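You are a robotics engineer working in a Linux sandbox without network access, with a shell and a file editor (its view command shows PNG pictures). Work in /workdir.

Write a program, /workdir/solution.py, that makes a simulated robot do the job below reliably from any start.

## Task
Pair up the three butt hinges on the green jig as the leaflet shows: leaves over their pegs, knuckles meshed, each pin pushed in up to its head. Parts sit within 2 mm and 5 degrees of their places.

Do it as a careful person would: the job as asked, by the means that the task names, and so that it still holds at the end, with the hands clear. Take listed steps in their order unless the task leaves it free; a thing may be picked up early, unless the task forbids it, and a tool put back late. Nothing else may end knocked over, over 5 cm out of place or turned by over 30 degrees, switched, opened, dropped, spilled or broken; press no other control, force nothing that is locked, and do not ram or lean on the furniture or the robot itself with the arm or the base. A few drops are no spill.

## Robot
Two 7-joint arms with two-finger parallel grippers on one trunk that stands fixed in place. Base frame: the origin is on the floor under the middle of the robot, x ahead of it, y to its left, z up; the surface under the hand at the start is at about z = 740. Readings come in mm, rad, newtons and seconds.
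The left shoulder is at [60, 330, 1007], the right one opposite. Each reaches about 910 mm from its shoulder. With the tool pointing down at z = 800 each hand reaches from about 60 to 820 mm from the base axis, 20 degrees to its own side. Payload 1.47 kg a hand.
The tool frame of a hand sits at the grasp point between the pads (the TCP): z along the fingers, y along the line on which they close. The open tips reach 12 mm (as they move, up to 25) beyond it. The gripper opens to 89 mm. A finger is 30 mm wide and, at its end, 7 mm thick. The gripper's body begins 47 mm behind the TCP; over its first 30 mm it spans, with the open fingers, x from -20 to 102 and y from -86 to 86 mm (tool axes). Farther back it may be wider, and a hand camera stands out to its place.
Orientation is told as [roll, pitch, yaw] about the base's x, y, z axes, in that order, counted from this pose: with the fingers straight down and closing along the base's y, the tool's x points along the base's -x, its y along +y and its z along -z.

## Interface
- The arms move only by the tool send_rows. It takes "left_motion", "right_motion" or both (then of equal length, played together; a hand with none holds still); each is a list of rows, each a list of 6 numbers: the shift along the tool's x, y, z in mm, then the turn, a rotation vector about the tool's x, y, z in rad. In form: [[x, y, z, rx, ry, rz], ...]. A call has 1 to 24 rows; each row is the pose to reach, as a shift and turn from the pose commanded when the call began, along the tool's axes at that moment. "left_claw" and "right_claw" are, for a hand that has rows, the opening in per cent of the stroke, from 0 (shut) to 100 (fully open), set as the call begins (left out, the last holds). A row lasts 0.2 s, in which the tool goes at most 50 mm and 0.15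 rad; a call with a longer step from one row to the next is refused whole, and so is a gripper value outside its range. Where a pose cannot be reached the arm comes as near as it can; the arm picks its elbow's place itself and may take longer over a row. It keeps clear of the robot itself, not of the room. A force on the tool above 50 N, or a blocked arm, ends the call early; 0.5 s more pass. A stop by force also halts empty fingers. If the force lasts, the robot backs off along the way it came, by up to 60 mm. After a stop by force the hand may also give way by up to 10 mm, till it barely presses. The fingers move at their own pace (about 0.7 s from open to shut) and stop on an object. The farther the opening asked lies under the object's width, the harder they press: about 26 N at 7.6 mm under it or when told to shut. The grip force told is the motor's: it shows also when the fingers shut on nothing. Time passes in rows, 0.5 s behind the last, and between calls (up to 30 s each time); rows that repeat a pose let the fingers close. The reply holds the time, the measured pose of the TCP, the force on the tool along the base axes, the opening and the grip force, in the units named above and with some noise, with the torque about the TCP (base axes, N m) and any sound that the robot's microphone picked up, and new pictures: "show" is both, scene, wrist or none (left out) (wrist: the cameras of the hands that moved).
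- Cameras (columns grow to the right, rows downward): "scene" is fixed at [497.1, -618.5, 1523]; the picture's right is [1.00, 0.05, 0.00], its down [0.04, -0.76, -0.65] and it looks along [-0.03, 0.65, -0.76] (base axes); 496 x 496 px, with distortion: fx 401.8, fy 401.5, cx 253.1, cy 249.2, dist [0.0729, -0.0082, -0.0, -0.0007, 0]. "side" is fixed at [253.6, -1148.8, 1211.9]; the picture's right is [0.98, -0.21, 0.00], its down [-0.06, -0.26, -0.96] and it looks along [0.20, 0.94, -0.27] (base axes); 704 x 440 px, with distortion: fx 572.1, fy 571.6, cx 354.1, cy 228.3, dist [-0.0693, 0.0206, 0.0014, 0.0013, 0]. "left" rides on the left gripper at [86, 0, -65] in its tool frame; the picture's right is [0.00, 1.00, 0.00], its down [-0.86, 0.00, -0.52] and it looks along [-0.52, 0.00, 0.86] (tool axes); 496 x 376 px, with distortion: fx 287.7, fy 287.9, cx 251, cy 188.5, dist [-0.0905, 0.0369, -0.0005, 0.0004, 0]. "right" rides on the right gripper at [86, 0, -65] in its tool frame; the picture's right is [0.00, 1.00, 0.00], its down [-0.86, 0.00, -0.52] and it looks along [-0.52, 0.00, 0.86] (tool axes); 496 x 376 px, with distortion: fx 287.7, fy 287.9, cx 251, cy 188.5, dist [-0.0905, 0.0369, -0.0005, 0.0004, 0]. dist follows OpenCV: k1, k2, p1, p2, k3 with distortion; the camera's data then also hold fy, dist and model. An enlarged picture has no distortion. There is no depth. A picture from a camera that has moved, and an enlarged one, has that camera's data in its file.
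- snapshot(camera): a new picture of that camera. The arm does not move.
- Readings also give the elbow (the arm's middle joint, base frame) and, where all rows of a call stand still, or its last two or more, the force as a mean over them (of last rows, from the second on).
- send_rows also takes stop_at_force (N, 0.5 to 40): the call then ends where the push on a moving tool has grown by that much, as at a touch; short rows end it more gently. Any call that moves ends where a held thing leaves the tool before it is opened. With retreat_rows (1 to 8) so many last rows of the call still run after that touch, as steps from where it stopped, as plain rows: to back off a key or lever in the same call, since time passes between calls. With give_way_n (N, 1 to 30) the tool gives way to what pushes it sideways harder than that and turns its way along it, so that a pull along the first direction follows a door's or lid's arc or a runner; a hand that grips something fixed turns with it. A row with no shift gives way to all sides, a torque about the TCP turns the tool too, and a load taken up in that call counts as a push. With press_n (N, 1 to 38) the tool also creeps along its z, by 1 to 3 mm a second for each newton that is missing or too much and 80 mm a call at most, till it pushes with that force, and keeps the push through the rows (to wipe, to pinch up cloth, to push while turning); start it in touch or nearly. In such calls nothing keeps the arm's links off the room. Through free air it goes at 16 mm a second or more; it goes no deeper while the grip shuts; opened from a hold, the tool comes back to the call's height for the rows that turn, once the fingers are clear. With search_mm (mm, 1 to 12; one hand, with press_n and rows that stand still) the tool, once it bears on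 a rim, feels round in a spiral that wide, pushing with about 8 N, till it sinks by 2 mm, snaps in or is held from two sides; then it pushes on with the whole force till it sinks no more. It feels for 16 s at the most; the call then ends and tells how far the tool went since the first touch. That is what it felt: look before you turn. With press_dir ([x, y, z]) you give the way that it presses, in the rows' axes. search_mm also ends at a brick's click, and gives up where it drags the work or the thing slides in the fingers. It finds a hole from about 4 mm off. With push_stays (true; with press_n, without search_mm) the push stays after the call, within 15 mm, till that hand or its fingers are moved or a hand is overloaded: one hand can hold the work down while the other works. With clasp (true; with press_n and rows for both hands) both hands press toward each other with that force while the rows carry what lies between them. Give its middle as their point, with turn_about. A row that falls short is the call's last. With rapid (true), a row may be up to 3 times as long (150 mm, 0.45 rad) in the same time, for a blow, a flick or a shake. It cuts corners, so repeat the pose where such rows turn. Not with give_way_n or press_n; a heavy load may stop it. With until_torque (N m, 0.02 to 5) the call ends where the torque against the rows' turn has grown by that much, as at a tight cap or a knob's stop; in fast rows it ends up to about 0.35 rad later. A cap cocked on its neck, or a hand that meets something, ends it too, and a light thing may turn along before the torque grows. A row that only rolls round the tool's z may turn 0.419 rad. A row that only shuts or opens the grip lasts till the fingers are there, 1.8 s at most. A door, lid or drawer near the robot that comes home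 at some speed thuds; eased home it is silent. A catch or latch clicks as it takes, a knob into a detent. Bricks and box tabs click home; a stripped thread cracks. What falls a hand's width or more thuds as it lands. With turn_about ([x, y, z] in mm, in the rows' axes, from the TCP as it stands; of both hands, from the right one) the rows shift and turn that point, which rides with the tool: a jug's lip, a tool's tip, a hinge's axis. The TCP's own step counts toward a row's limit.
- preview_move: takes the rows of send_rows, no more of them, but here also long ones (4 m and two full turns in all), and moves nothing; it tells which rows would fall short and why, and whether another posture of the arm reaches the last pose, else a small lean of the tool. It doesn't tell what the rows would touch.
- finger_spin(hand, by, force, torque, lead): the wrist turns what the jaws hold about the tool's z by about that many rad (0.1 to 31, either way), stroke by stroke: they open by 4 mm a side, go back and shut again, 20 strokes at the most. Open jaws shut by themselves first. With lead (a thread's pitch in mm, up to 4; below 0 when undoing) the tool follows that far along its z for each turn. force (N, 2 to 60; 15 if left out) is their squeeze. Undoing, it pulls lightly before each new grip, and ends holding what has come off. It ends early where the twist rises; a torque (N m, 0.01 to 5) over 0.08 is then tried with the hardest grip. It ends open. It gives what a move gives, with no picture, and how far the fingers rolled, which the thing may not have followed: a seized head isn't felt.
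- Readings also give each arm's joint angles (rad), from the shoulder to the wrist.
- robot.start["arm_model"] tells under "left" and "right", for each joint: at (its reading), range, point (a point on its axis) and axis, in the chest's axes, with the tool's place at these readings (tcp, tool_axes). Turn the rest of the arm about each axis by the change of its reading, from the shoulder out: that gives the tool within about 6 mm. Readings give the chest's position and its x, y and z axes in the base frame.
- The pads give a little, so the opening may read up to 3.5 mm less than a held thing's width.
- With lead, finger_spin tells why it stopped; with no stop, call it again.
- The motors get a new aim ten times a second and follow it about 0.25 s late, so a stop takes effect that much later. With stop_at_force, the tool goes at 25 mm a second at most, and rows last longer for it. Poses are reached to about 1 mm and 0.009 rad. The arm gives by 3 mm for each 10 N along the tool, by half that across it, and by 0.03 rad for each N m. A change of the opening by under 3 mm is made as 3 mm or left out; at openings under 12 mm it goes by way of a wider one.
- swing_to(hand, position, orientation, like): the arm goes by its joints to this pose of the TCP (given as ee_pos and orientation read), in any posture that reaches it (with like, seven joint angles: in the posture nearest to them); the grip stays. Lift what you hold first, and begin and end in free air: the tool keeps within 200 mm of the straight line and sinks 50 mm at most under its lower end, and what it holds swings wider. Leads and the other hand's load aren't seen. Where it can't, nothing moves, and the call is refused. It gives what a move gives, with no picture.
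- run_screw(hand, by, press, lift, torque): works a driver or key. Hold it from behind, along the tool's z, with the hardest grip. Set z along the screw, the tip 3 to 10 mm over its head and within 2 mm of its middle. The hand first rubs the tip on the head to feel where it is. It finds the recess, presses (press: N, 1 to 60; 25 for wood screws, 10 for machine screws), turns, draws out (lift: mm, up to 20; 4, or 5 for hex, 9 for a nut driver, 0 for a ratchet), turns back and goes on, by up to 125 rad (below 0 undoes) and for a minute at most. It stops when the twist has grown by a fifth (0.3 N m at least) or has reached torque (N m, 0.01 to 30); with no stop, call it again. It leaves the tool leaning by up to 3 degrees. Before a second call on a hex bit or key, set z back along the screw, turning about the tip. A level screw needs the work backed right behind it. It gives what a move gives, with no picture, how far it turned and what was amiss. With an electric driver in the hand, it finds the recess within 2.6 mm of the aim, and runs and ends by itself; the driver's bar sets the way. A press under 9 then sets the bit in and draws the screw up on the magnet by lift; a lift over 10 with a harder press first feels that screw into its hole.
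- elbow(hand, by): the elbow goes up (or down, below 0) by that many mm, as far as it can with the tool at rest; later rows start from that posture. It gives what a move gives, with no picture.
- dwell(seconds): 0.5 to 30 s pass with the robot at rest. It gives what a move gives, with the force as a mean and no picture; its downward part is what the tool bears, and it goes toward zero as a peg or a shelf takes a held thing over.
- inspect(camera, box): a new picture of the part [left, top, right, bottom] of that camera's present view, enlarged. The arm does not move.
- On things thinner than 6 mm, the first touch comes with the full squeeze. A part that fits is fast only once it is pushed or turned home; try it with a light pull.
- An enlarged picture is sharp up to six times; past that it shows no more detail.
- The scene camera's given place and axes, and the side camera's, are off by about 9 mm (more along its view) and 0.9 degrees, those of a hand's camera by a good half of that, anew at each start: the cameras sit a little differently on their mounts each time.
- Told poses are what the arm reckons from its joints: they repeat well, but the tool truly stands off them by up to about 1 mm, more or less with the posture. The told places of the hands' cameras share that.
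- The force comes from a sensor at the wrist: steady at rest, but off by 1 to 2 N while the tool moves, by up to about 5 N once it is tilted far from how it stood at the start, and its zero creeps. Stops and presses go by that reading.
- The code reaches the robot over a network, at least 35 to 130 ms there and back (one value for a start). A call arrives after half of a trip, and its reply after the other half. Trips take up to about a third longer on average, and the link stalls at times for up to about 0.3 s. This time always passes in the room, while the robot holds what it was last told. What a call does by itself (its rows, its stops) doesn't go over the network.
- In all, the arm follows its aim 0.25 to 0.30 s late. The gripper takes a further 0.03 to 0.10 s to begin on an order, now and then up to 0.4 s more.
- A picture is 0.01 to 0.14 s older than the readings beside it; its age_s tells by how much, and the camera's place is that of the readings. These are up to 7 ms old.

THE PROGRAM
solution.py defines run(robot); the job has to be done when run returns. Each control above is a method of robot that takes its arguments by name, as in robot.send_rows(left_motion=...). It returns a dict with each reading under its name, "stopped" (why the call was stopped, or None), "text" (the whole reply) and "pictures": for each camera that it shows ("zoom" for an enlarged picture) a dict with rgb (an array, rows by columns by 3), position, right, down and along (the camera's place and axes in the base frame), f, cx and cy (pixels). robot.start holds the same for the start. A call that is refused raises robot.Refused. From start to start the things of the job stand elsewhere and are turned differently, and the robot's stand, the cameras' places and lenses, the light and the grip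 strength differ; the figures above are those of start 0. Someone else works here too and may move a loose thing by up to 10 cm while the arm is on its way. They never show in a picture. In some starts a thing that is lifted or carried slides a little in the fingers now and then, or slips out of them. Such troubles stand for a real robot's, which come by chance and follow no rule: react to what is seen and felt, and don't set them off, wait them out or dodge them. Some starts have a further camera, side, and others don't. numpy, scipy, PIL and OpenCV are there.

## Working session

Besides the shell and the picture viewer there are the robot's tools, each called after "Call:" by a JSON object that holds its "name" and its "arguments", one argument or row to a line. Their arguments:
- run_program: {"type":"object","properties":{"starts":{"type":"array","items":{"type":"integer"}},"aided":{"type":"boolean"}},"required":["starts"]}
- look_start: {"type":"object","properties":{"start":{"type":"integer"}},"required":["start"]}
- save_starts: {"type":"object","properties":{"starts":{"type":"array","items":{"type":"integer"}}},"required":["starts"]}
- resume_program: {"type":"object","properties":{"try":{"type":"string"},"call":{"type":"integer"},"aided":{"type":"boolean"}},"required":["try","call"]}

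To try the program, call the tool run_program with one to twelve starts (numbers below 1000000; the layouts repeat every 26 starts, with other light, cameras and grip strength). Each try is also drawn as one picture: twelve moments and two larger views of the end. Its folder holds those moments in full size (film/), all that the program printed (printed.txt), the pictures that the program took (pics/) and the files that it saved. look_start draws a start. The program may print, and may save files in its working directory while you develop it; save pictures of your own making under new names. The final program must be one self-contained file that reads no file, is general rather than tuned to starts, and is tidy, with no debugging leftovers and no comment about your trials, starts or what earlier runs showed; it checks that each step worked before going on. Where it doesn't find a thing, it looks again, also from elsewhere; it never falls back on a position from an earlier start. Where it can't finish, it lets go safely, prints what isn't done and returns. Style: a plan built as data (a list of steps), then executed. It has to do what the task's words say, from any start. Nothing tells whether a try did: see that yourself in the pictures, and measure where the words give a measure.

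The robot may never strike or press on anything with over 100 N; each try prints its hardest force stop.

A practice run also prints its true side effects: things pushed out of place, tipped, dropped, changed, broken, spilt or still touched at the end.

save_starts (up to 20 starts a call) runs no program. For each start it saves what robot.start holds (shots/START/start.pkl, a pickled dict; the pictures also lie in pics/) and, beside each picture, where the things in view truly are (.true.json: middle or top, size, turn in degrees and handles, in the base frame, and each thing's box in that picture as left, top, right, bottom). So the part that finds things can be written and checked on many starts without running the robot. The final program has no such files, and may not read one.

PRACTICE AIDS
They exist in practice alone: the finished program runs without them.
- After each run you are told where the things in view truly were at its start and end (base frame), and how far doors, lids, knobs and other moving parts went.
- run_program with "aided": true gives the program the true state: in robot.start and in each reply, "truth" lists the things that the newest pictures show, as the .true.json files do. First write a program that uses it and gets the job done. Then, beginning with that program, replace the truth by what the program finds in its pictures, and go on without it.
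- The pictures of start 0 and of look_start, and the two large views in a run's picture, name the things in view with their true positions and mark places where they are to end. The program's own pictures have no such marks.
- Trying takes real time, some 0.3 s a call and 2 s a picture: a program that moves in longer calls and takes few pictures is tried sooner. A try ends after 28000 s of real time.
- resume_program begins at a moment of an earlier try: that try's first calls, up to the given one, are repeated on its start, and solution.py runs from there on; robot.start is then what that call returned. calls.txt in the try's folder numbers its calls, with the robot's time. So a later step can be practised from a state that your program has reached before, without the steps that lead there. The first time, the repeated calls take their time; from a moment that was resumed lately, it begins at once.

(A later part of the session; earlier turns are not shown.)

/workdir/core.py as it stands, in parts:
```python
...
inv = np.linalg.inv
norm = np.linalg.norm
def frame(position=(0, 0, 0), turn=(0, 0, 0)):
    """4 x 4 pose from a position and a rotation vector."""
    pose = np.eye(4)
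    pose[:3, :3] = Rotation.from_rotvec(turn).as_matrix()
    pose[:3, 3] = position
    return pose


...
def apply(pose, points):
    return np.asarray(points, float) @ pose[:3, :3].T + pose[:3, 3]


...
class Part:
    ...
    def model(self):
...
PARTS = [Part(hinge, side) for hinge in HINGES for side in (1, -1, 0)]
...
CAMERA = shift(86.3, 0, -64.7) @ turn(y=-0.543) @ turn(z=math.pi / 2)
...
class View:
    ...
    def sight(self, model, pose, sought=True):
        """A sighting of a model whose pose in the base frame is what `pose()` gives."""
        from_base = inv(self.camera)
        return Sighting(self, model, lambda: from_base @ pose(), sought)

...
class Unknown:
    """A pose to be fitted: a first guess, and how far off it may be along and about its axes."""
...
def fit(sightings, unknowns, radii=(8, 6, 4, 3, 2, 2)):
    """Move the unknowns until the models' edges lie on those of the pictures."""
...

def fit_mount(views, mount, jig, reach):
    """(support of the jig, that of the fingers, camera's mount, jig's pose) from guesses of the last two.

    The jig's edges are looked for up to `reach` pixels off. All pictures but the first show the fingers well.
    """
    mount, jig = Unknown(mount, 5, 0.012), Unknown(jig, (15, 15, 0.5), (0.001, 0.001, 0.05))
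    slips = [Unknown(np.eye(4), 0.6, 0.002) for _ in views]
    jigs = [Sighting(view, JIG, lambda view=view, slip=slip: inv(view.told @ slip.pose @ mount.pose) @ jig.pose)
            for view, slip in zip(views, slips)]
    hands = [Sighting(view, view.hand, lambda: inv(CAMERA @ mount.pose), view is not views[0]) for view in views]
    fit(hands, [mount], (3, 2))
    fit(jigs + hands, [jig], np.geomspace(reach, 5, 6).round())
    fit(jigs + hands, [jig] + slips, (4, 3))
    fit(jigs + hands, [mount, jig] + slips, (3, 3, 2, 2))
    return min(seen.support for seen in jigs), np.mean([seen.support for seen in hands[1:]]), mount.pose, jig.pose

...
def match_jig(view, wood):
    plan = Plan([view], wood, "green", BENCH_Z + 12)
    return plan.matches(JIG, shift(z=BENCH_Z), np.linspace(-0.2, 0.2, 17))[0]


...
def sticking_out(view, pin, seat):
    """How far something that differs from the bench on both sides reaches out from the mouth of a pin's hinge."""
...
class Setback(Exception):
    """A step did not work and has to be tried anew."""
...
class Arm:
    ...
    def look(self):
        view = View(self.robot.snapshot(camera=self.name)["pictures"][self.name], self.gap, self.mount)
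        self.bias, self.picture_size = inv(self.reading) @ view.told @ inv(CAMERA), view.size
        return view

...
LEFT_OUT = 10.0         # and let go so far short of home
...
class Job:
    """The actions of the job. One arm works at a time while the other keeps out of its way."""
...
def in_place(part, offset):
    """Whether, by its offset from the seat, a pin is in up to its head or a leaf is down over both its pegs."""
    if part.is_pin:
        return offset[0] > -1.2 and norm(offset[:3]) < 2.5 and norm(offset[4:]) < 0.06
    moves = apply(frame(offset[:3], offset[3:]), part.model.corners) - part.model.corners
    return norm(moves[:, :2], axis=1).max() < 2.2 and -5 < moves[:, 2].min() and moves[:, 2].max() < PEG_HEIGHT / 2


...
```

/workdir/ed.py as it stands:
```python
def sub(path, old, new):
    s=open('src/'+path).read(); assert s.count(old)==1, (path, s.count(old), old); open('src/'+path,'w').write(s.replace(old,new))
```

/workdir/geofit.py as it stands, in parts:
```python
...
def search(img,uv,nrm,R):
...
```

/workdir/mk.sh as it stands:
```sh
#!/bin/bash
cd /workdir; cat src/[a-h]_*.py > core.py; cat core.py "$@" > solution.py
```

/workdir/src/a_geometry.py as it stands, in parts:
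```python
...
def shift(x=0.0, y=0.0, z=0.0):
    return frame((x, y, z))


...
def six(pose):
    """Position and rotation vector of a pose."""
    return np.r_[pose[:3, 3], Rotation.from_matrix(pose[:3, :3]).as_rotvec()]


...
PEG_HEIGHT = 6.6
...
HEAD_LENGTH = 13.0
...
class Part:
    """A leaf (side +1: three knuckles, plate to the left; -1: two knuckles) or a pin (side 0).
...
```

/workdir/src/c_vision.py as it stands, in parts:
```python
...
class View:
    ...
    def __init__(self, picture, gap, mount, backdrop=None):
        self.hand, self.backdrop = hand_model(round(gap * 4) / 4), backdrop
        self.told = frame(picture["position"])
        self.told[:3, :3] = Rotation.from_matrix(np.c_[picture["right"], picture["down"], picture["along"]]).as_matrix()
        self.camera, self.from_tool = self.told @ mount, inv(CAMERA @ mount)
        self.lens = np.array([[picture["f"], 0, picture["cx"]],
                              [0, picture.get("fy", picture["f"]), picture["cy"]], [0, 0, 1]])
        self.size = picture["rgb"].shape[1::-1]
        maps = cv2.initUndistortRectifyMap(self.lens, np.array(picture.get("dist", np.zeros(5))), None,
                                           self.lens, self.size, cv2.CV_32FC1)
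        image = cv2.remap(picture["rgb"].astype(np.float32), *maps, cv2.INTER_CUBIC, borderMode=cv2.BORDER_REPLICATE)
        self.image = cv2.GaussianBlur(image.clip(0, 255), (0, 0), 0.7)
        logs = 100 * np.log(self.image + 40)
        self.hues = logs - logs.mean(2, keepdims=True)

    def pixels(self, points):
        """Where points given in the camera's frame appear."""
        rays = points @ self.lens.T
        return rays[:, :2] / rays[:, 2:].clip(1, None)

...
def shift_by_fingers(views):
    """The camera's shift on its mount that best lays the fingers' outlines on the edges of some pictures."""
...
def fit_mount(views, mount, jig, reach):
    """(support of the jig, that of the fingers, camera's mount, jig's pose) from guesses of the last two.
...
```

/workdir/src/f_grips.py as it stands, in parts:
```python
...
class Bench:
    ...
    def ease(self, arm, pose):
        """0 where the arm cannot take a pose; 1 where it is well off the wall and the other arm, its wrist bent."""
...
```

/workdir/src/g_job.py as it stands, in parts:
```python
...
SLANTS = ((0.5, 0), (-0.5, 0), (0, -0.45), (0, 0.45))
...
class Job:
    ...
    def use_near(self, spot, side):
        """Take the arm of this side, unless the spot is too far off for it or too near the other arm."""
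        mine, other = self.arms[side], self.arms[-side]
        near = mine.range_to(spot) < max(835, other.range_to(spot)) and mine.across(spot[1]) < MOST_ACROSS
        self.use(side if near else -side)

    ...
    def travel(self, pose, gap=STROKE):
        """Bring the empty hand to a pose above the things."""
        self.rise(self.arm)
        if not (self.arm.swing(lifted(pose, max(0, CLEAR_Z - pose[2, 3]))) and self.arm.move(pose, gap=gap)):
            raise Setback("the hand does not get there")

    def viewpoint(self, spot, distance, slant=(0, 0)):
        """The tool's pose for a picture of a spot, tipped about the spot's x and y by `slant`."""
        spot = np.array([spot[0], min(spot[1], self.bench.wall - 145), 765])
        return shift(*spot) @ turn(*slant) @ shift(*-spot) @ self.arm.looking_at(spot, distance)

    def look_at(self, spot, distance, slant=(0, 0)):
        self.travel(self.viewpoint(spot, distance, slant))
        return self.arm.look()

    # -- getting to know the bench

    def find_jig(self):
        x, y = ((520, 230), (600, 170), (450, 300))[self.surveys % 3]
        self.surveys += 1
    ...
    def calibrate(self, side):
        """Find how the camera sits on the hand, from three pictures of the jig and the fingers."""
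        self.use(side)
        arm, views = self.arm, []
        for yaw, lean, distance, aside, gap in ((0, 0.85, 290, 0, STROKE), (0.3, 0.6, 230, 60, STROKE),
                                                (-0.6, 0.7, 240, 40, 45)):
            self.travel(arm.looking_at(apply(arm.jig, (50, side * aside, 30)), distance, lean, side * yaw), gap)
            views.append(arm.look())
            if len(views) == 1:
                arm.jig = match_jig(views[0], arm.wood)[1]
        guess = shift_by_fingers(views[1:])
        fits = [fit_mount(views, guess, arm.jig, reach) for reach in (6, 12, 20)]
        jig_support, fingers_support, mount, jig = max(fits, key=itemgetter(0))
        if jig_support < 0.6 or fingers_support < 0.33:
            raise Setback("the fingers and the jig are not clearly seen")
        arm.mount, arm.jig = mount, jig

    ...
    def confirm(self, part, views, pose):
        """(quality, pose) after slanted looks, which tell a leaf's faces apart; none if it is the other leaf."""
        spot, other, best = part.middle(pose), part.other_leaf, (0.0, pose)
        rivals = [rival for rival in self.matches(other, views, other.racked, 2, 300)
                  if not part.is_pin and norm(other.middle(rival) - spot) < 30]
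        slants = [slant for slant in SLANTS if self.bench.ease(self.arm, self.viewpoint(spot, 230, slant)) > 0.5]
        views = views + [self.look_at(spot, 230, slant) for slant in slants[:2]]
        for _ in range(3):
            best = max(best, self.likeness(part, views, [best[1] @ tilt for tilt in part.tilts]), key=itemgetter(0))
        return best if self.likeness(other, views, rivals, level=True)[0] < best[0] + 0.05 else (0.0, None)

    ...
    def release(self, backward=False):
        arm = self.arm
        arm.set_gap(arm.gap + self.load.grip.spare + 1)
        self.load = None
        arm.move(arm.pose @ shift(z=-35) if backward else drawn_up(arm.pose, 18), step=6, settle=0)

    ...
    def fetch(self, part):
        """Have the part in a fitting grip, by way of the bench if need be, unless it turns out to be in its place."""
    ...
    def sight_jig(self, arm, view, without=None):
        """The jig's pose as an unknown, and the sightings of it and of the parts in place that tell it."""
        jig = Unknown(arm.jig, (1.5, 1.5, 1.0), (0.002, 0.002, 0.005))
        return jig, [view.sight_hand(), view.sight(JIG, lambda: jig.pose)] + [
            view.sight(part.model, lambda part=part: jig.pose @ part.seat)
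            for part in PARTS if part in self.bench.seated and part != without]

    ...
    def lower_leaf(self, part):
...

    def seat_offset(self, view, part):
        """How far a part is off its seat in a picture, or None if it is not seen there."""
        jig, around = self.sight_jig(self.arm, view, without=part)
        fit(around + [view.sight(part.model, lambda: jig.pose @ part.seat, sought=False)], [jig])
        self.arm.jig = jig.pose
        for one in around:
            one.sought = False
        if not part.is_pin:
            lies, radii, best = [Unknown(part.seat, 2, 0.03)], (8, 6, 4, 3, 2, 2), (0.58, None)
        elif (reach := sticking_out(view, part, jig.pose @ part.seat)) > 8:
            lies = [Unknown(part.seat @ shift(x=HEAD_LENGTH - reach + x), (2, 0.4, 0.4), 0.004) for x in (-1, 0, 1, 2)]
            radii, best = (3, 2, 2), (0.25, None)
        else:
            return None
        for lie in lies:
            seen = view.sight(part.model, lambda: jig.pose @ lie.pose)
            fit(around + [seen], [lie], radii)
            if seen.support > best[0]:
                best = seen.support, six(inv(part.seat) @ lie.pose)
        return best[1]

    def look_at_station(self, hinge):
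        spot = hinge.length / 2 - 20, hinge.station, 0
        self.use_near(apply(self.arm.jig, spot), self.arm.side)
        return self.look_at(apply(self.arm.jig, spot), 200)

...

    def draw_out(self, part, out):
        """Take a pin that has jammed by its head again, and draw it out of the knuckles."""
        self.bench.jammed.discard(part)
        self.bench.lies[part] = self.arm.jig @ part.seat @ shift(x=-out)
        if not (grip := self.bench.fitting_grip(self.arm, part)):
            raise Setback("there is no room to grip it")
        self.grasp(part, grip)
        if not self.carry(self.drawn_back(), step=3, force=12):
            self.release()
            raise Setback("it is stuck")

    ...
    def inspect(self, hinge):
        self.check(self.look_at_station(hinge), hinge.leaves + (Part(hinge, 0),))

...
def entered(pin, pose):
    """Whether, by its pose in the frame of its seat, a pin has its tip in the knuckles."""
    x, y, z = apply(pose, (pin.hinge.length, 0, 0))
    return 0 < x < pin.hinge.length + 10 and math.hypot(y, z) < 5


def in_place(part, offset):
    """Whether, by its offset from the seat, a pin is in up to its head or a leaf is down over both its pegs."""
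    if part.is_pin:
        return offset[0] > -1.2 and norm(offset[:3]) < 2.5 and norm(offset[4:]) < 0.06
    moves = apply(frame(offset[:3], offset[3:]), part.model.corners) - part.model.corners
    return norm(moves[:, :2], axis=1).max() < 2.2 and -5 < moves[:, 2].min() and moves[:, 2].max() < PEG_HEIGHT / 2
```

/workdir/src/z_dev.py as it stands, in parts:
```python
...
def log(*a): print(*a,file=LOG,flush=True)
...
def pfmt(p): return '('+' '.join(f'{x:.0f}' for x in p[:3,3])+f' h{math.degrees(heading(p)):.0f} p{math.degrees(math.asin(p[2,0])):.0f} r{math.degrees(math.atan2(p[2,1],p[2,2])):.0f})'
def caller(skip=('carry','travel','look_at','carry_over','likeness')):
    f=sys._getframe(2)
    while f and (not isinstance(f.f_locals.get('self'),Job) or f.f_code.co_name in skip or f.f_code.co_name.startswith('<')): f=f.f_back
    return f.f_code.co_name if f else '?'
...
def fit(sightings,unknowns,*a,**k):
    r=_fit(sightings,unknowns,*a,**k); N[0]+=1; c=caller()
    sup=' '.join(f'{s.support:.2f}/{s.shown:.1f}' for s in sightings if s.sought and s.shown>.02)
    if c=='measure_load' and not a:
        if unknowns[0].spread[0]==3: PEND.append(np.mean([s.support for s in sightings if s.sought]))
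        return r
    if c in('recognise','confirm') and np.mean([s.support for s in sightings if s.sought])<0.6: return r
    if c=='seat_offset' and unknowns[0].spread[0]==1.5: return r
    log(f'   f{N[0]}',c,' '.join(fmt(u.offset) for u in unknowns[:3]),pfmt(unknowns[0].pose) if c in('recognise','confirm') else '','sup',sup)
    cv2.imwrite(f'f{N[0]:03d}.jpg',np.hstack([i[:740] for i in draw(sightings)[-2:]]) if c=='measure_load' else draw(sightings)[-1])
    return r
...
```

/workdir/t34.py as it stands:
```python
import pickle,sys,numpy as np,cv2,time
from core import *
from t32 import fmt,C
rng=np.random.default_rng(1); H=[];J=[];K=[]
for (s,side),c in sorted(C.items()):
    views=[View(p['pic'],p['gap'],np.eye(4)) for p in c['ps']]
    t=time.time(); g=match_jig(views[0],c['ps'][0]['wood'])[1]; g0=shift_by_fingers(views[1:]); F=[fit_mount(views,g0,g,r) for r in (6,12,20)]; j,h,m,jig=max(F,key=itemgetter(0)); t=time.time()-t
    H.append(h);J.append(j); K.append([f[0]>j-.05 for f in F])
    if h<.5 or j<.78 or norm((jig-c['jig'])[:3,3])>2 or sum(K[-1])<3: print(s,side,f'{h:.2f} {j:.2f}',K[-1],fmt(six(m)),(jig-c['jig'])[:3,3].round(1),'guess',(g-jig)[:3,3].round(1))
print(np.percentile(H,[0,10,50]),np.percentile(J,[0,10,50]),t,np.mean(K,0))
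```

```bash
cd /workdir && python - <<'E'
from ed import sub
sub('c_vision.py','''        self.camera, self.from_tool = self.told @ mount, inv(CAMERA @ mount)
''','''        self.remount(mount)
''')
sub('c_vision.py','''    def pixels(self, points):
''','''    def remount(self, mount):
        self.camera, self.from_tool = self.told @ mount, inv(CAMERA @ mount)

    def pixels(self, points):
''')
sub('g_job.py','''        guess = shift_by_fingers(views[1:])
        fits = [fit_mount(views, guess, arm.jig, reach) for reach in (6, 12, 20)]
''','''        mount = shift_by_fingers(views[1:])
        views[0].remount(mount)
        jig = match_jig(views[0], arm.wood)[1]
        fits = [fit_mount(views, mount, jig, reach) for reach in (6, 12, 20)]
''')
E
./mk.sh src/z_dev.py; sed -i "s/t=time.time(); g=match_jig(views\[0\],c\['ps'\]\[0\]\['wood'\])\[1\]; g0=shift_by_fingers(views\[1:\]);/t=time.time(); g0=shift_by_fingers(views[1:]); views[0].remount(g0); g=match_jig(views[0],c['ps'][0]['wood'])[1];/" t34.py; time python t34.py | sed 's/np.True_/T/g;s/np.False_/F/g'; grep -h "SEAT.*leaf" runs/04[3-9]_*/dev.txt | grep -v False | python -c "
import sys,re,numpy as np
D={}
for l in sys.stdin:
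    m=re.search(r'c\d+ (\w+) (\S+) leaf \[(.*)\|(.*?)\] ',l)
    if m: D.setdefault(m[1]+m[2],[]).append([float(x) for x in (m[3]+' '+m[4]).split()])
for k,v in D.items():
    v=np.array(v); print(k,len(v),'mean',v.mean(0).round(1),'min',v.min(0),'max',v.max(0))
"
```

```text
7 -1 0.60 0.74 [T, T, T] [ 2.5  5.7 -4.3| -4   4   4] [-0.1  0.1  0.1] guess [ 0.4  0.4 -0.2]
8 -1 0.44 0.77 [T, T, T] [ 0.7  6.2 -11.4| -6   1   1] [-1.2 -0.1  0.4] guess [ 1.4  0.6 -0.4]
11 -1 0.47 0.84 [T, T, T] [ 0.4  1.2 -3.0| -9   3   0] [-0.2  0.1  0.1] guess [ 2.5  1.4 -0.1]
30 -1 0.47 0.82 [T, T, T] [-2.4  2.4  5.7|  2  -3  -7] [-0.1  0.1 -0.1] guess [-0.2  0.7 -0. ]
[0.43907771 0.54119989 0.67898278] [0.74483582 0.80590619 0.85980857] 3.0714657306671143 [1. 1. 1.]
steelthree-knuckle 41 mean [ 0.   0.   0.2 10.9  2.7  5.5] min [ -0.8  -0.2  -0.9 -10.   -7.   -5. ] max [ 0.6  0.3  1.4 27.  14.  13. ]
steeltwo-knuckle 32 mean [  0.2  -0.   -0.7 -11.   -2.4  -1.3] min [ -0.3  -0.6  -1.8 -24.  -12.   -6. ] max [ 1.   0.4  0.2  4.  10.   4. ]
brassthree-knuckle 39 mean [ 0.2 -0.1 -0.5  7.9  1.   3.5] min [ -0.4  -0.6  -1.4  -6.  -14.   -4. ] max [ 0.6  0.2  0.5 23.  18.  11. ]
brasstwo-knuckle 31 mean [  0.2   0.   -0.8 -11.4   1.4  -3.8] min [ -0.3  -0.3  -2.  -26.  -10.  -11. ] max [ 0.6  0.4  0.1  1.  18.   6. ]
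blackthree-knuckle 39 mean [  0.1  -0.5   0.1 -21.8 -13.4   7.9] min [ -1.1  -0.9  -2.4 -51.  -29.   -2. ] max [ 1.1 -0.1  2.8  4.   9.  19. ]
blacktwo-knuckle 31 mean [-0.5 -0.   0.4 -1.7 -8.5 -0.1] min [ -1.6  -0.5  -1.8 -23.  -32.  -16. ] max [ 0.5  0.4  2.7 24.  12.   9. ]
real	3m28.082s
user	4m31.554s
sys	0m0.855s
```

```bash
cd /workdir && python - <<'E'
from ed import sub
sub('c_vision.py','''def fit_mount(views, mount, jig, reach):
    """(support of the jig, that of the fingers, camera's mount, jig's pose) from guesses of the last two.

    The jig's edges are looked for up to `reach` pixels off. All pictures but the first show the fingers well.
''','''def fit_mount(views, mount, jig):
    """(support of the jig, that of the fingers, camera's mount, jig's pose) from guesses of the last two.

    All pictures but the first show the fingers well.
''')
sub('c_vision.py','np.geomspace(reach, 5, 6).round()','(10, 8, 7, 6, 5)')
sub('g_job.py','''        jig = match_jig(views[0], arm.wood)[1]
        fits = [fit_mount(views, mount, jig, reach) for reach in (6, 12, 20)]
        jig_support, fingers_support, mount, jig = max(fits, key=itemgetter(0))
''','''        jig_support, fingers_support, mount, jig = fit_mount(views, mount, match_jig(views[0], arm.wood)[1])
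''')
E
./mk.sh src/z_dev.py; grep "SEAT.*leaf" runs/0[34]*/dev.txt | python -c "
import sys,re,numpy as np
from core import *
D={};names={str(p):p for p in PARTS}
for l in sys.stdin:
    m=re.search(r'c\d+ (\w+ \S+ leaf) \[(.*)\|(.*?)\] ',l)
    if not m: print(l[:130].strip()); continue
    o=np.array([float(x) for x in (m[2]+' '+m[3]).split()]); o[3:]/=1000; p=names[m[1]]
    mv=apply(frame(o[:3],o[3:]),p.model.corners)-p.model.corners
    r=(norm(mv[:,:2],axis=1).max(),mv[:,2].min(),mv[:,2].max()); D.setdefault(m[1],[]).append(r)
    if not in_place(p,o): print(l[:150].strip(),np.round(r,1))
for k,v in D.items():
    v=np.array(v); print(k,len(v),np.percentile(v[:,0],[50,90,99]).round(1),np.percentile(v[:,1],[1,10,50]).round(1),np.percentile(v[:,2],[50,90,99]).round(1))
"
```

```text
runs/035_start4/dev.txt:  SEAT c274 brass three-knuckle leaf False truth-est [-15.6  43.8 -10. ] yaw -178 tilt 120
runs/035_start4/dev.txt:  SEAT c323 brass three-knuckle leaf [0.9 0.1 0.0|79 -41 19] truth-est [-15.2  44.1  -9.4] yaw -178 tilt 120 [ 1.7 -2.3  4.6]
steel three-knuckle leaf 102 [0.6 0.9 1. ] [-1.2 -0.8 -0.1] [0.8 2.  2.8]
steel two-knuckle leaf 76 [0.4 0.6 1. ] [-2.3 -1.6 -0.8] [-0.1  0.6  1. ]
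brass three-knuckle leaf 87 [0.5 0.8 1.1] [-2.2 -1.3 -0.7] [0.1 1.2 2.8]
brass two-knuckle leaf 66 [0.5 0.7 0.8] [-2.1 -1.7 -0.8] [-0.   1.   1.6]
black three-knuckle leaf 66 [0.9 1.4 1.8] [-3.7 -2.8 -1.6] [0.4 1.7 3.1]
black two-knuckle leaf 49 [0.5 1.6 1.8] [-2.1 -1.9 -0.6] [0.3 2.5 3.2]
```

```bash
cd /workdir && grep -B1 "SEAT c323 brass\|SEAT c274 brass" runs/035_start4/dev.txt | cut -c1-150; grep -h -B1 "SEAT.*leaf \[" runs/04[0-9]*/dev.txt | grep seat_offset | awk '{print $NF}' | cut -d/ -f1 | sort -n | awk '{a[NR]=$1} END{print NR,a[1],a[2],a[3],a[int(NR*.02)],a[int(NR*.1)],a[int(NR/2)]}'; grep -h -B1 "SEAT.*leaf \[" runs/04[0-9]*/dev.txt | grep -A1 "sup 0.[56]" | grep -v "^--" | paste - - | awk '{print $10,$11,$13,$14,$15}' | sort | head -20
```

```text
   f425 seat_offset [-1.2 -0.4 2.0|68 50 -1]  sup 0.51/1.0
  SEAT c274 brass three-knuckle leaf False truth-est [-15.6  43.8 -10. ] yaw -178 tilt 120
--
   f526 seat_offset [0.9 0.1 0.0|79 -41 19]  sup 0.61/1.0
  SEAT c323 brass three-knuckle leaf [0.9 0.1 0.0|79 -41 19] truth-est [-15.2  44.1  -9.4] yaw -178 tilt 120
281 0.67 0.68 0.68 0.70 0.78 0.83
SEAT c347 three-knuckle leaf [-0.6
SEAT c402 three-knuckle leaf [-0.0
SEAT c631 three-knuckle leaf [-0.3
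SEAT c641 three-knuckle leaf [-1.1
```

```bash
cd /workdir && python - <<'E'
from ed import sub
sub('g_job.py','''        self.travel(self.viewpoint(spot, distance, slant))
        return self.arm.look()
''','''        self.travel(self.viewpoint(spot, distance, slant))
        return self.arm.look()

    def look_aslant(self, spot, count):
        slants = [slant for slant in SLANTS if self.bench.ease(self.arm, self.viewpoint(spot, 230, slant)) > 0.5]
        return [self.look_at(spot, 230, slant) for slant in slants[:count]]
''')
sub('g_job.py','''        slants = [slant for slant in SLANTS if self.bench.ease(self.arm, self.viewpoint(spot, 230, slant)) > 0.5]
        views = views + [self.look_at(spot, 230, slant) for slant in slants[:2]]
''','''        views = views + self.look_aslant(spot, 2)
''')
s=open('src/g_job.py').read()
i=s.index('    def seat_offset'); j=s.index('    def draw_out')
s=s[:i]+'''    def seat_in(self, view, part):
        """The pose of a part's seat by one picture, and what may hide the part there."""
        jig, around = self.sight_jig(self.arm, view, without=part)
        fit(around + [view.sight(part.model, lambda: jig.pose @ part.seat, sought=False)], [jig])
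        self.arm.jig = jig.pose
        return jig.pose @ part.seat, [replace(one, sought=False) for one in around]

    def seat_offset(self, views, part):
        """How far a part is off its seat in some pictures, the last from above; None if it is not seen there."""
        seats, screens = zip(*(self.seat_in(view, part) for view in views))
        if not part.is_pin:
            lies, radii, best = [Unknown(np.eye(4), 2, 0.03)], (8, 6, 4, 3, 2, 2), (0.6, None)
        elif (reach := sticking_out(views[-1], part, seats[-1])) > 8:
            lies = [Unknown(shift(x=HEAD_LENGTH - reach + x), (2, 0.4, 0.4), 0.004) for x in (-1, 0, 1, 2)]
            radii, best = (3, 2, 2), (0.25, None)
        else:
            return None
        for lie in lies:
            seen = [view.sight(part.model, lambda seat=seat: seat @ lie.pose) for view, seat in zip(views, seats)]
            fit(sum(screens, seen), [lie], radii)
            if (support := np.mean([one.support for one in seen])) > best[0]:
                best = support, six(lie.pose)
        return best[1]

    def check(self, hinge, parts):
        """Parts that do not show in their places, not even with a second look, count as loose. Gives the pictures."""
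        spot = apply(self.arm.jig, (hinge.length / 2 - 20, hinge.station, 0))
        self.use_near(spot, self.arm.side)
        views = [self.look_at(spot, 200)]
        for part in parts:
            offset = self.seat_offset(views, part)
            if not in_place(part, offset) and len(views) == 1:
                views = self.look_aslant(spot, 1) + views
                offset = self.seat_offset(views, part)
            if not in_place(part, offset):
                self.bench.seated.discard(part)
                raise Setback(f"the {part} is not in its place")
            self.bench.seated.add(part)
            self.bench.lies[part] = self.arm.jig @ part.seat
        return views

    def lay_leaf(self, part):
        self.fetch(part)
        if self.load:
            self.lower_leaf(part)
            self.release()
        beside = [leaf for leaf in part.hinge.leaves if leaf in self.bench.seated and leaf != part]
        self.check(part.hinge, beside + [part])

    def in_bore(self, part):
        """How far a pin that was left in the knuckles stands out from its seat; None if it is not there."""
        if self.load or not entered(part, inv(self.arm.jig @ part.seat) @ self.bench.lies[part]):
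            return None
        offset = self.seat_offset(self.check(part.hinge, part.hinge.leaves), part)
        return None if offset is None else max(0, -offset[0])

'''+s[j:]
open('src/g_job.py','w').write(s)
sub('g_job.py','self.check(self.look_at_station(hinge), hinge.leaves + (Part(hinge, 0),))','self.check(hinge, hinge.leaves + (Part(hinge, 0),))')
sub('g_job.py','''    if part.is_pin:
        return offset[0] > -1.2''','''    if offset is None:
        return False
    if part.is_pin:
        return offset[0] > -1.2''')
sub('g_job.py',"< 2.2 and -5 < moves[:, 2].min() and moves[:, 2].max() < PEG_HEIGHT / 2","< 2.3 and -5 < moves[:, 2].min() and moves[:, 2].max() < 0.55 * PEG_HEIGHT")
E
sed -n 1,30p src/a_geometry.py; grep -n "def ease" -A22 src/f_grips.py; grep -n look_at_station src/*.py
```

```text
"""Pair up three butt hinges on the green jig.

The hand cameras find the jig and the parts by fitting edge models to their
pictures. Each part is picked up, measured in the fingers, brought to its
place and checked there. Lengths are in mm, angles in rad, forces in N.
"""
import math
from collections import Counter
from contextlib import suppress
from dataclasses import dataclass
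from functools import cached_property, lru_cache
from itertools import product
from operator import itemgetter

import cv2
import numpy as np
from scipy.optimize import least_squares
from scipy.spatial import ConvexHull
from scipy.spatial.transform import Rotation

# ---------------------------------------------------------------- frames

inv = np.linalg.inv
norm = np.linalg.norm


def frame(position=(0, 0, 0), turn=(0, 0, 0)):
    """4 x 4 pose from a position and a rotation vector."""
    pose = np.eye(4)
    pose[:3, :3] = Rotation.from_rotvec(turn).as_matrix()
171:    def ease(self, arm, pose):
172-        """0 where the arm cannot take a pose; 1 where it is well off the wall and the other arm, its wrist bent."""
173-        ahead, outward = pose[0, 2], pose[1, 2] * arm.side
174-        if ahead < -0.6 or outward > 0.6 or not 200 < arm.kinematics.stretch(pose) < 625:
175-            return 0.0
176-        if (angles := arm.kinematics.posture(pose)) is None:
177-            return 0.0
178-        ys = np.r_[arm.kinematics.forward(angles)[1][3:, 1], pose[1, 3]]
179-        return min(ramp(self.wall - ys[:-1].max(), 65, 105), ramp(MOST_ACROSS - arm.across(ys).max(), -60, 0),
180-                   ramp(angles[5], -0.8, 0.19))
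181-
182-    def choose(self, arm, part, options, lies):
183-        """Of the grips for which the hand has room at each of the part's lies, the first of the easiest; or None."""
184-        obstacles, best = self.obstacles(arm.jig, part), (0.0, None)
185-        for grip in options:
186-            poses = [lie @ grip.pose for lie in lies]
187-            around = obstacles + [(part.model, lies[0])] * (grip.spare > 0)
188-            failures = sum(norm(six(inv(pose) @ poses[0]) * np.repeat((1, 25), 3)) < 10 for pose in self.failed)
189-            if failures < 2 and all(self.hand_fits(pose, grip, around) for pose in poses):
190-                ease = min(self.ease(arm, pose) for pose in poses[:2])
191-                if ease > best[0] + 0.04:
192-                    best = ease, grip
193-                if best[0] > 0.96:
```

```bash
cd /workdir && sed -i 's/^from dataclasses import dataclass$/from dataclasses import dataclass, replace/' src/a_geometry.py && sed -i "s/if c=='seat_offset' and unknowns\[0\].spread\[0\]==1.5: return r/if c=='seat_in': return r/; s/'carry_over','likeness')/'carry_over','likeness','look_aslant')/" src/z_dev.py && grep -n "LEFT_OUT\|SHORT_OF" src/[af]_*.py && cat > src/z_jam.py <<'E'

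# injected: every first check fails once; the first push of every pin jams
_ip=in_place; _flip=[0]
def in_place(part,offset):
    if sys._getframe(1).f_code.co_name=='check' and len(sys._getframe(1).f_locals['views'])==1 and np.random.rand()<.4 and sys._getframe(1).f_lineno==_L:
        log('   FORCED second look',part); return False
    return _ip(part,offset)
import inspect as _i
_L=[n for n,l in enumerate(open(__file__).read().split('\n'),1) if 'and len(views) == 1:' in l][0] if '__file__' in globals() else 0
_LO=LEFT_OUT; _J=set()
_ep=Job.enter_pin
def _enter(self,part):
    global LEFT_OUT
    if part not in _J: LEFT_OUT=28
    try: _ep(self,part)
    finally: LEFT_OUT=_LO
Job.enter_pin=_enter
_ph=Job.push_home
def _push(self,part,out):
    if part in _J: return _ph(self,part,out)
    _J.add(part); self.bench.jammed.add(part); log('   FORCED jam',out)
Job.push_home=_push
E
./mk.sh src/z_dev.py; L=$(grep -n 'and len(views) == 1:' core.py | cut -d: -f1); sed -i "s/^_L=.*/_L=$L/" src/z_jam.py; ./mk.sh src/z_dev.py src/z_jam.py; python -c "import ast;ast.parse(open('solution.py').read())"; awk 'length>120' core.py
```

```text
src/f_grips.py:4:SHORT_OF = 12.0         # a pin is lined up with its tip so far from the knuckles
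src/f_grips.py:5:LEFT_OUT = 10.0         # and let go so far short of home
src/f_grips.py:201:            way = [seat @ shift(x=-x) for x in np.linspace(LEFT_OUT, part.hinge.length + SHORT_OF, 4)]
```

Call:
{"name": "run_program", "arguments": {
  "starts": [52,55,56],
  "aided": true
}}

```text
start 52: the program ran to its end; ended at 785 s after 501 calls; force stops 0; side effects: none; picture: runs/050_start52/film.png
truly, at the start (base frame, mm): steel three-knuckle leaf middle [378.0, 135.0, 768.0], turned 61.0 degrees; steel two-knuckle leaf middle [466.0, -189.0, 768.0], turned -123.0 degrees; steel button-head pin middle [690.0, -162.0, 765.0], turned -94.0 degrees; brass three-knuckle leaf middle [448.0, 260.0, 768.0], turned 61.0 degrees; brass two-knuckle leaf middle [426.0, -249.0, 768.0], turned -123.0 degrees; brass button-head pin middle [681.0, -212.0, 765.0], turned -94.0 degrees; black three-knuckle leaf middle [413.0, 198.0, 768.0], turned 61.0 degrees; black two-knuckle leaf middle [505.0, -129.0, 768.0], turned -123.0 degrees; black button-head pin middle [671.0, -261.0, 765.0], turned -94.0 degrees; parts board middle [413.0, 198.0, 751.0], turned -119.0 degrees; parts board middle [466.0, -189.0, 751.0], turned -123.0 degrees; grooved roller middle [529.0, -500.0, 748.0], turned -90.0 degrees; pin cradle middle [678.0, -211.0, 752.0], turned -94.0 degrees
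truly, at the end (base frame, mm): steel three-knuckle leaf middle [664.0, 154.0, 780.0], turned 90.0 degrees; steel two-knuckle leaf middle [664.0, 122.0, 780.0], turned -90.0 degrees; steel button-head pin middle [657.0, 138.0, 780.0], turned -90.0 degrees; brass three-knuckle leaf middle [658.0, 55.0, 780.0], turned 90.0 degrees; brass two-knuckle leaf middle [658.0, 25.0, 780.0], turned -91.0 degrees; brass button-head pin middle [651.0, 40.0, 780.0], turned -90.0 degrees; black three-knuckle leaf middle [652.0, -45.0, 780.0], turned 90.0 degrees; black two-knuckle leaf middle [652.0, -71.0, 780.0], turned -90.0 degrees; black button-head pin middle [645.0, -58.0, 780.0], turned -90.0 degrees; parts board middle [466.0, -189.0, 751.0], turned -123.0 degrees; parts board middle [413.0, 198.0, 751.0], turned -119.0 degrees; grooved roller middle [529.0, -500.0, 748.0], turned -90.0 degrees; pin cradle middle [679.0, -211.0, 752.0], turned -94.0 degrees; grooved roller middle [514.0, -575.0, 748.0], turned -90.0 degrees; grooved roller middle [599.0, -545.0, 748.0], turned -90.0 degrees
Could not push the steel pin in up to its head: the steel pin is not in its place.
Could not push the brass pin in up to its head: the brass pin is not in its place.
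Could not push the black pin in up to its head: the black pin is not in its place.
All three hinges are paired up.

start 55: the program ran to its end; ended at 777 s after 492 calls; force stops 0; side effects: none; picture: runs/050_start55/film.png
truly, at the start (base frame, mm): steel three-knuckle leaf middle [472.0, 322.0, 768.0], turned 53.0 degrees; steel two-knuckle leaf middle [422.0, -161.0, 768.0], turned -107.0 degrees; steel button-head pin middle [701.0, -157.0, 765.0], turned -84.0 degrees; brass three-knuckle leaf middle [559.0, 437.0, 768.0], turned 53.0 degrees; brass two-knuckle leaf middle [402.0, -230.0, 768.0], turned -107.0 degrees; brass button-head pin middle [701.0, -208.0, 765.0], turned -84.0 degrees; black three-knuckle leaf middle [515.0, 380.0, 768.0], turned 53.0 degrees; black two-knuckle leaf middle [443.0, -92.0, 768.0], turned -107.0 degrees; black button-head pin middle [700.0, -258.0, 765.0], turned -84.0 degrees; parts board middle [422.0, -161.0, 751.0], turned -107.0 degrees; parts board middle [515.0, 380.0, 751.0], turned -127.0 degrees; grooved roller middle [529.0, -450.0, 748.0], turned -90.0 degrees; pin cradle middle [699.0, -207.0, 752.0], turned -84.0 degrees
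truly, at the end (base frame, mm): steel three-knuckle leaf middle [664.0, 204.0, 780.0], turned 90.0 degrees; steel two-knuckle leaf middle [664.0, 172.0, 780.0], turned -90.0 degrees; steel button-head pin middle [657.0, 188.0, 780.0], turned -90.0 degrees; brass three-knuckle leaf middle [658.0, 104.0, 780.0], turned 90.0 degrees; brass two-knuckle leaf middle [658.0, 75.0, 780.0], turned -90.0 degrees; brass button-head pin middle [652.0, 90.0, 780.0], turned -90.0 degrees; black three-knuckle leaf middle [652.0, 5.0, 780.0], turned 91.0 degrees; black two-knuckle leaf middle [652.0, -21.0, 780.0], turned -90.0 degrees; black button-head pin middle [646.0, -8.0, 780.0], turned -90.0 degrees; parts board middle [422.0, -161.0, 751.0], turned -107.0 degrees; parts board middle [515.0, 380.0, 751.0], turned -127.0 degrees; grooved roller middle [529.0, -450.0, 748.0], turned -90.0 degrees; grooved roller middle [514.0, -525.0, 748.0], turned -90.0 degrees; pin cradle middle [699.0, -208.0, 752.0], turned -84.0 degrees; grooved roller middle [599.0, -495.0, 748.0], turned -90.0 degrees
Could not push the steel pin in up to its head: the steel pin is not in its place.
Could not push the brass pin in up to its head: the brass pin is not in its place.
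Could not push the black pin in up to its head: the black pin is not in its place.
All three hinges are paired up.

start 56: the program ran to its end; ended at 758 s after 496 calls; force stops 0; side effects: none; picture: runs/050_start56/film.png
truly, at the start (base frame, mm): steel three-knuckle leaf middle [518.0, 31.0, 768.0], turned 100.0 degrees; steel two-knuckle leaf middle [453.0, -242.0, 768.0], turned -96.0 degrees; steel button-head pin middle [672.0, -284.0, 765.0], turned -64.0 degrees; brass three-knuckle leaf middle [493.0, 173.0, 768.0], turned 100.0 degrees; brass two-knuckle leaf middle [446.0, -313.0, 768.0], turned -96.0 degrees; brass button-head pin middle [688.0, -332.0, 765.0], turned -64.0 degrees; black three-knuckle leaf middle [505.0, 102.0, 768.0], turned 100.0 degrees; black two-knuckle leaf middle [460.0, -170.0, 768.0], turned -96.0 degrees; black button-head pin middle [705.0, -379.0, 765.0], turned -64.0 degrees; parts board middle [505.0, 102.0, 751.0], turned -80.0 degrees; parts board middle [453.0, -242.0, 751.0], turned -96.0 degrees
truly, at the end (base frame, mm): steel three-knuckle leaf middle [714.0, 54.0, 780.0], turned 90.0 degrees; steel two-knuckle leaf middle [714.0, 22.0, 780.0], turned -90.0 degrees; steel button-head pin middle [708.0, 38.0, 780.0], turned -90.0 degrees; brass three-knuckle leaf middle [708.0, -45.0, 780.0], turned 90.0 degrees; brass two-knuckle leaf middle [708.0, -75.0, 780.0], turned -90.0 degrees; brass button-head pin middle [701.0, -60.0, 780.0], turned -90.0 degrees; black three-knuckle leaf middle [702.0, -145.0, 780.0], turned 90.0 degrees; black two-knuckle leaf middle [702.0, -171.0, 780.0], turned -90.0 degrees; black button-head pin middle [695.0, -158.0, 780.0], turned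 -90.0 degrees; parts board middle [453.0, -242.0, 751.0], turned -96.0 degrees; parts board middle [505.0, 102.0, 751.0], turned -80.0 degrees; grooved roller middle [579.0, -600.0, 748.0], turned -90.0 degrees; pin cradle middle [686.0, -332.0, 752.0], turned -64.0 degrees; grooved roller middle [564.0, -675.0, 748.0], turned -90.0 degrees
Could not push the steel pin in up to its head: the steel pin is not in its place.
Could not push the brass pin in up to its head: the brass pin is not in its place.
Could not push the black pin in up to its head: the black pin is not in its place.
All three hinges are paired up.
```

```bash
cd /workdir && grep -h "^FINAL\|^END" runs/050*/dev.txt; grep -h -A3 "FORCED second" runs/050*/dev.txt | grep "seat_offset\|SEAT" | cut -c1-130 | head -30; grep -h "HELD.*SLID" runs/050*/dev.txt | cut -c1-140; grep -h "draw_out" runs/050*/dev.txt | cut -c1-150 | head -4
```

```text
END calls 501 t 784.5 cpu 99
FINAL 3.0 3.1 3.0 3.0 3.8 3.4 3.7 3.8 3.8
END calls 492 t 776.9 cpu 85
FINAL 0.5 0.5 0.6 0.9 0.9 1.2 0.6 0.5 1.2
END calls 496 t 758.2 cpu 89
FINAL 1.4 1.3 1.0 1.7 1.0 1.2 1.3 1.3 1.3
   f103 seat_offset [0.0 -0.2 1.0|-2 6 -1]  sup 0.77/1.0 0.76/1.0
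  SEAT c59 steel three-knuckle leaf [0.0 -0.2 1.0|-2 6 -1] truth-est [-0.1  0.5  1.6] yaw 0 tilt 0
   f121 seat_offset [0.0 0.1 -2.2|54 -11 0]  sup 0.75/0.9 0.77/1.0
  SEAT c89 steel three-knuckle leaf [0.0 0.1 -2.2|54 -11 0] truth-est [-0.2 -2.7 -2.1] yaw -0 tilt 0
   f124 seat_offset [-0.1 0.3 -0.1|10 -4 -1]  sup 0.74/0.9 0.94/0.9
   f144 seat_offset [0.2 -0.1 0.2|11 1 2]  sup 0.73/0.9 0.90/0.9
  SEAT c124 steel two-knuckle leaf [0.2 -0.1 0.2|11 1 2] truth-est [ 0.1 -2.6 -2. ] yaw -0 tilt 0
   f147 seat_offset [-0.2 0.2 -0.1|0 0 0]  sup 0.82/0.4 0.51/0.4
   f162 seat_offset [-0.2 -0.0 0.0|-0 -0 -0]  sup 0.70/0.4 0.64/0.4
   f163 seat_offset [0.5 -0.0 0.0|0 -0 0]  sup 0.77/0.4 0.68/0.4
   f164 seat_offset [-0.4 -0.0 -0.0|-0 -0 -0]  sup 0.75/0.4 0.69/0.4
   f190 seat_offset [0.1 0.4 -2.0|58 -9 4]  sup 0.78/0.8 0.78/0.9
  SEAT c167 steel three-knuckle leaf [0.1 0.4 -2.0|58 -9 4] truth-est [-0.1 -2.5 -1.5] yaw -0 tilt 0
   f193 seat_offset [0.1 0.2 -0.0|7 3 4]  sup 0.73/0.9 0.88/0.9
   f206 seat_offset [0.0 0.1 0.0|11 -4 3]  sup 0.74/0.9 0.86/0.9
  SEAT c182 steel two-knuckle leaf [0.0 0.1 0.0|11 -4 3] truth-est [-0.1 -2.7 -2.4] yaw -0 tilt 0
   f209 seat_offset [0.8 -0.1 -0.1|0 -0 0]  sup 0.89/0.2 0.66/0.2
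   f230 seat_offset [0.0 -0.2 0.3|8 7 -1]  sup 0.74/1.0 0.79/1.0
  SEAT c213 brass three-knuckle leaf [0.0 -0.2 0.3|8 7 -1] truth-est [ 0.1 -0.3  1.1] yaw 0 tilt 0
   f272 seat_offset [-0.4 0.2 0.0|7 5 1]  sup 0.77/0.9 0.86/0.9
  SEAT c278 brass two-knuckle leaf [-0.4 0.2 0.0|7 5 1] truth-est [-0.3 -2.  -2.6] yaw -0 tilt 0
   f275 seat_offset [0.1 -0.1 -0.1|-0 -0 -0]  sup 0.75/0.5 0.72/0.5
   f285 seat_offset [-0.5 0.2 0.3|9 7 1]  sup 0.75/0.9 0.84/0.9
  SEAT c286 brass two-knuckle leaf [-0.5 0.2 0.3|9 7 1] truth-est [-0.4 -2.1 -2.3] yaw -0 tilt 0
   f288 seat_offset [1.0 -0.1 -0.1|-0 -0 -0]  sup 0.88/0.5 0.89/0.5
   f316 seat_offset [0.1 0.1 -2.2|65 -7 -3]  sup 0.76/0.8 0.76/0.9
  SEAT c320 brass three-knuckle leaf [0.1 0.1 -2.2|65 -7 -3] truth-est [-0.5 -1.8 -2.3] yaw -0 tilt 0
   f319 seat_offset [0.3 0.1 -0.3|-1 4 -5]  sup 0.70/1.0 0.80/0.9
   f330 seat_offset [0.3 0.2 -1.9|65 5 6]  sup 0.78/0.8 0.82/0.9
  SEAT c335 brass three-knuckle leaf [0.3 0.2 -1.9|65 5 6] truth-est [-0.3 -2.1 -2.4] yaw -0 tilt 0
  HELD c457 [-0.0 0.3 -0.7|3 -51 -2] sups 88 70 76 truth-est [-1.3 -2.1 -3. ] yaw -0 tilt 12 SLID
   c145 draw_out r [484.8 141.8 800.7] err [-0.2 0.2 0.2|0 -1 -0] F [0.1, 0.2, 0.8] gap 12.8  
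   c299 draw_out r [498.7  42.  801.9] err [1.2 -0.9 0.1|2 0 -0] F [-0.5, 0.1, 0.7] gap 12.8  
   c452 draw_out r [510.8 -55.2 802.1] err [0.5 -0.2 0.4|-5 1 -5] F [-0.1, 0.2, 0.9] gap 12.8  
   c142 draw_out r [485.9 188.4 799.7] err [0.1 0.3 -0.1|0 -0 -0] F [0.7, 0.2, 0.4] gap 12.7  
```

```bash
cd /workdir && ./mk.sh src/z_dev.py && cp -r src old/src_050
```

```text
(no output)
```

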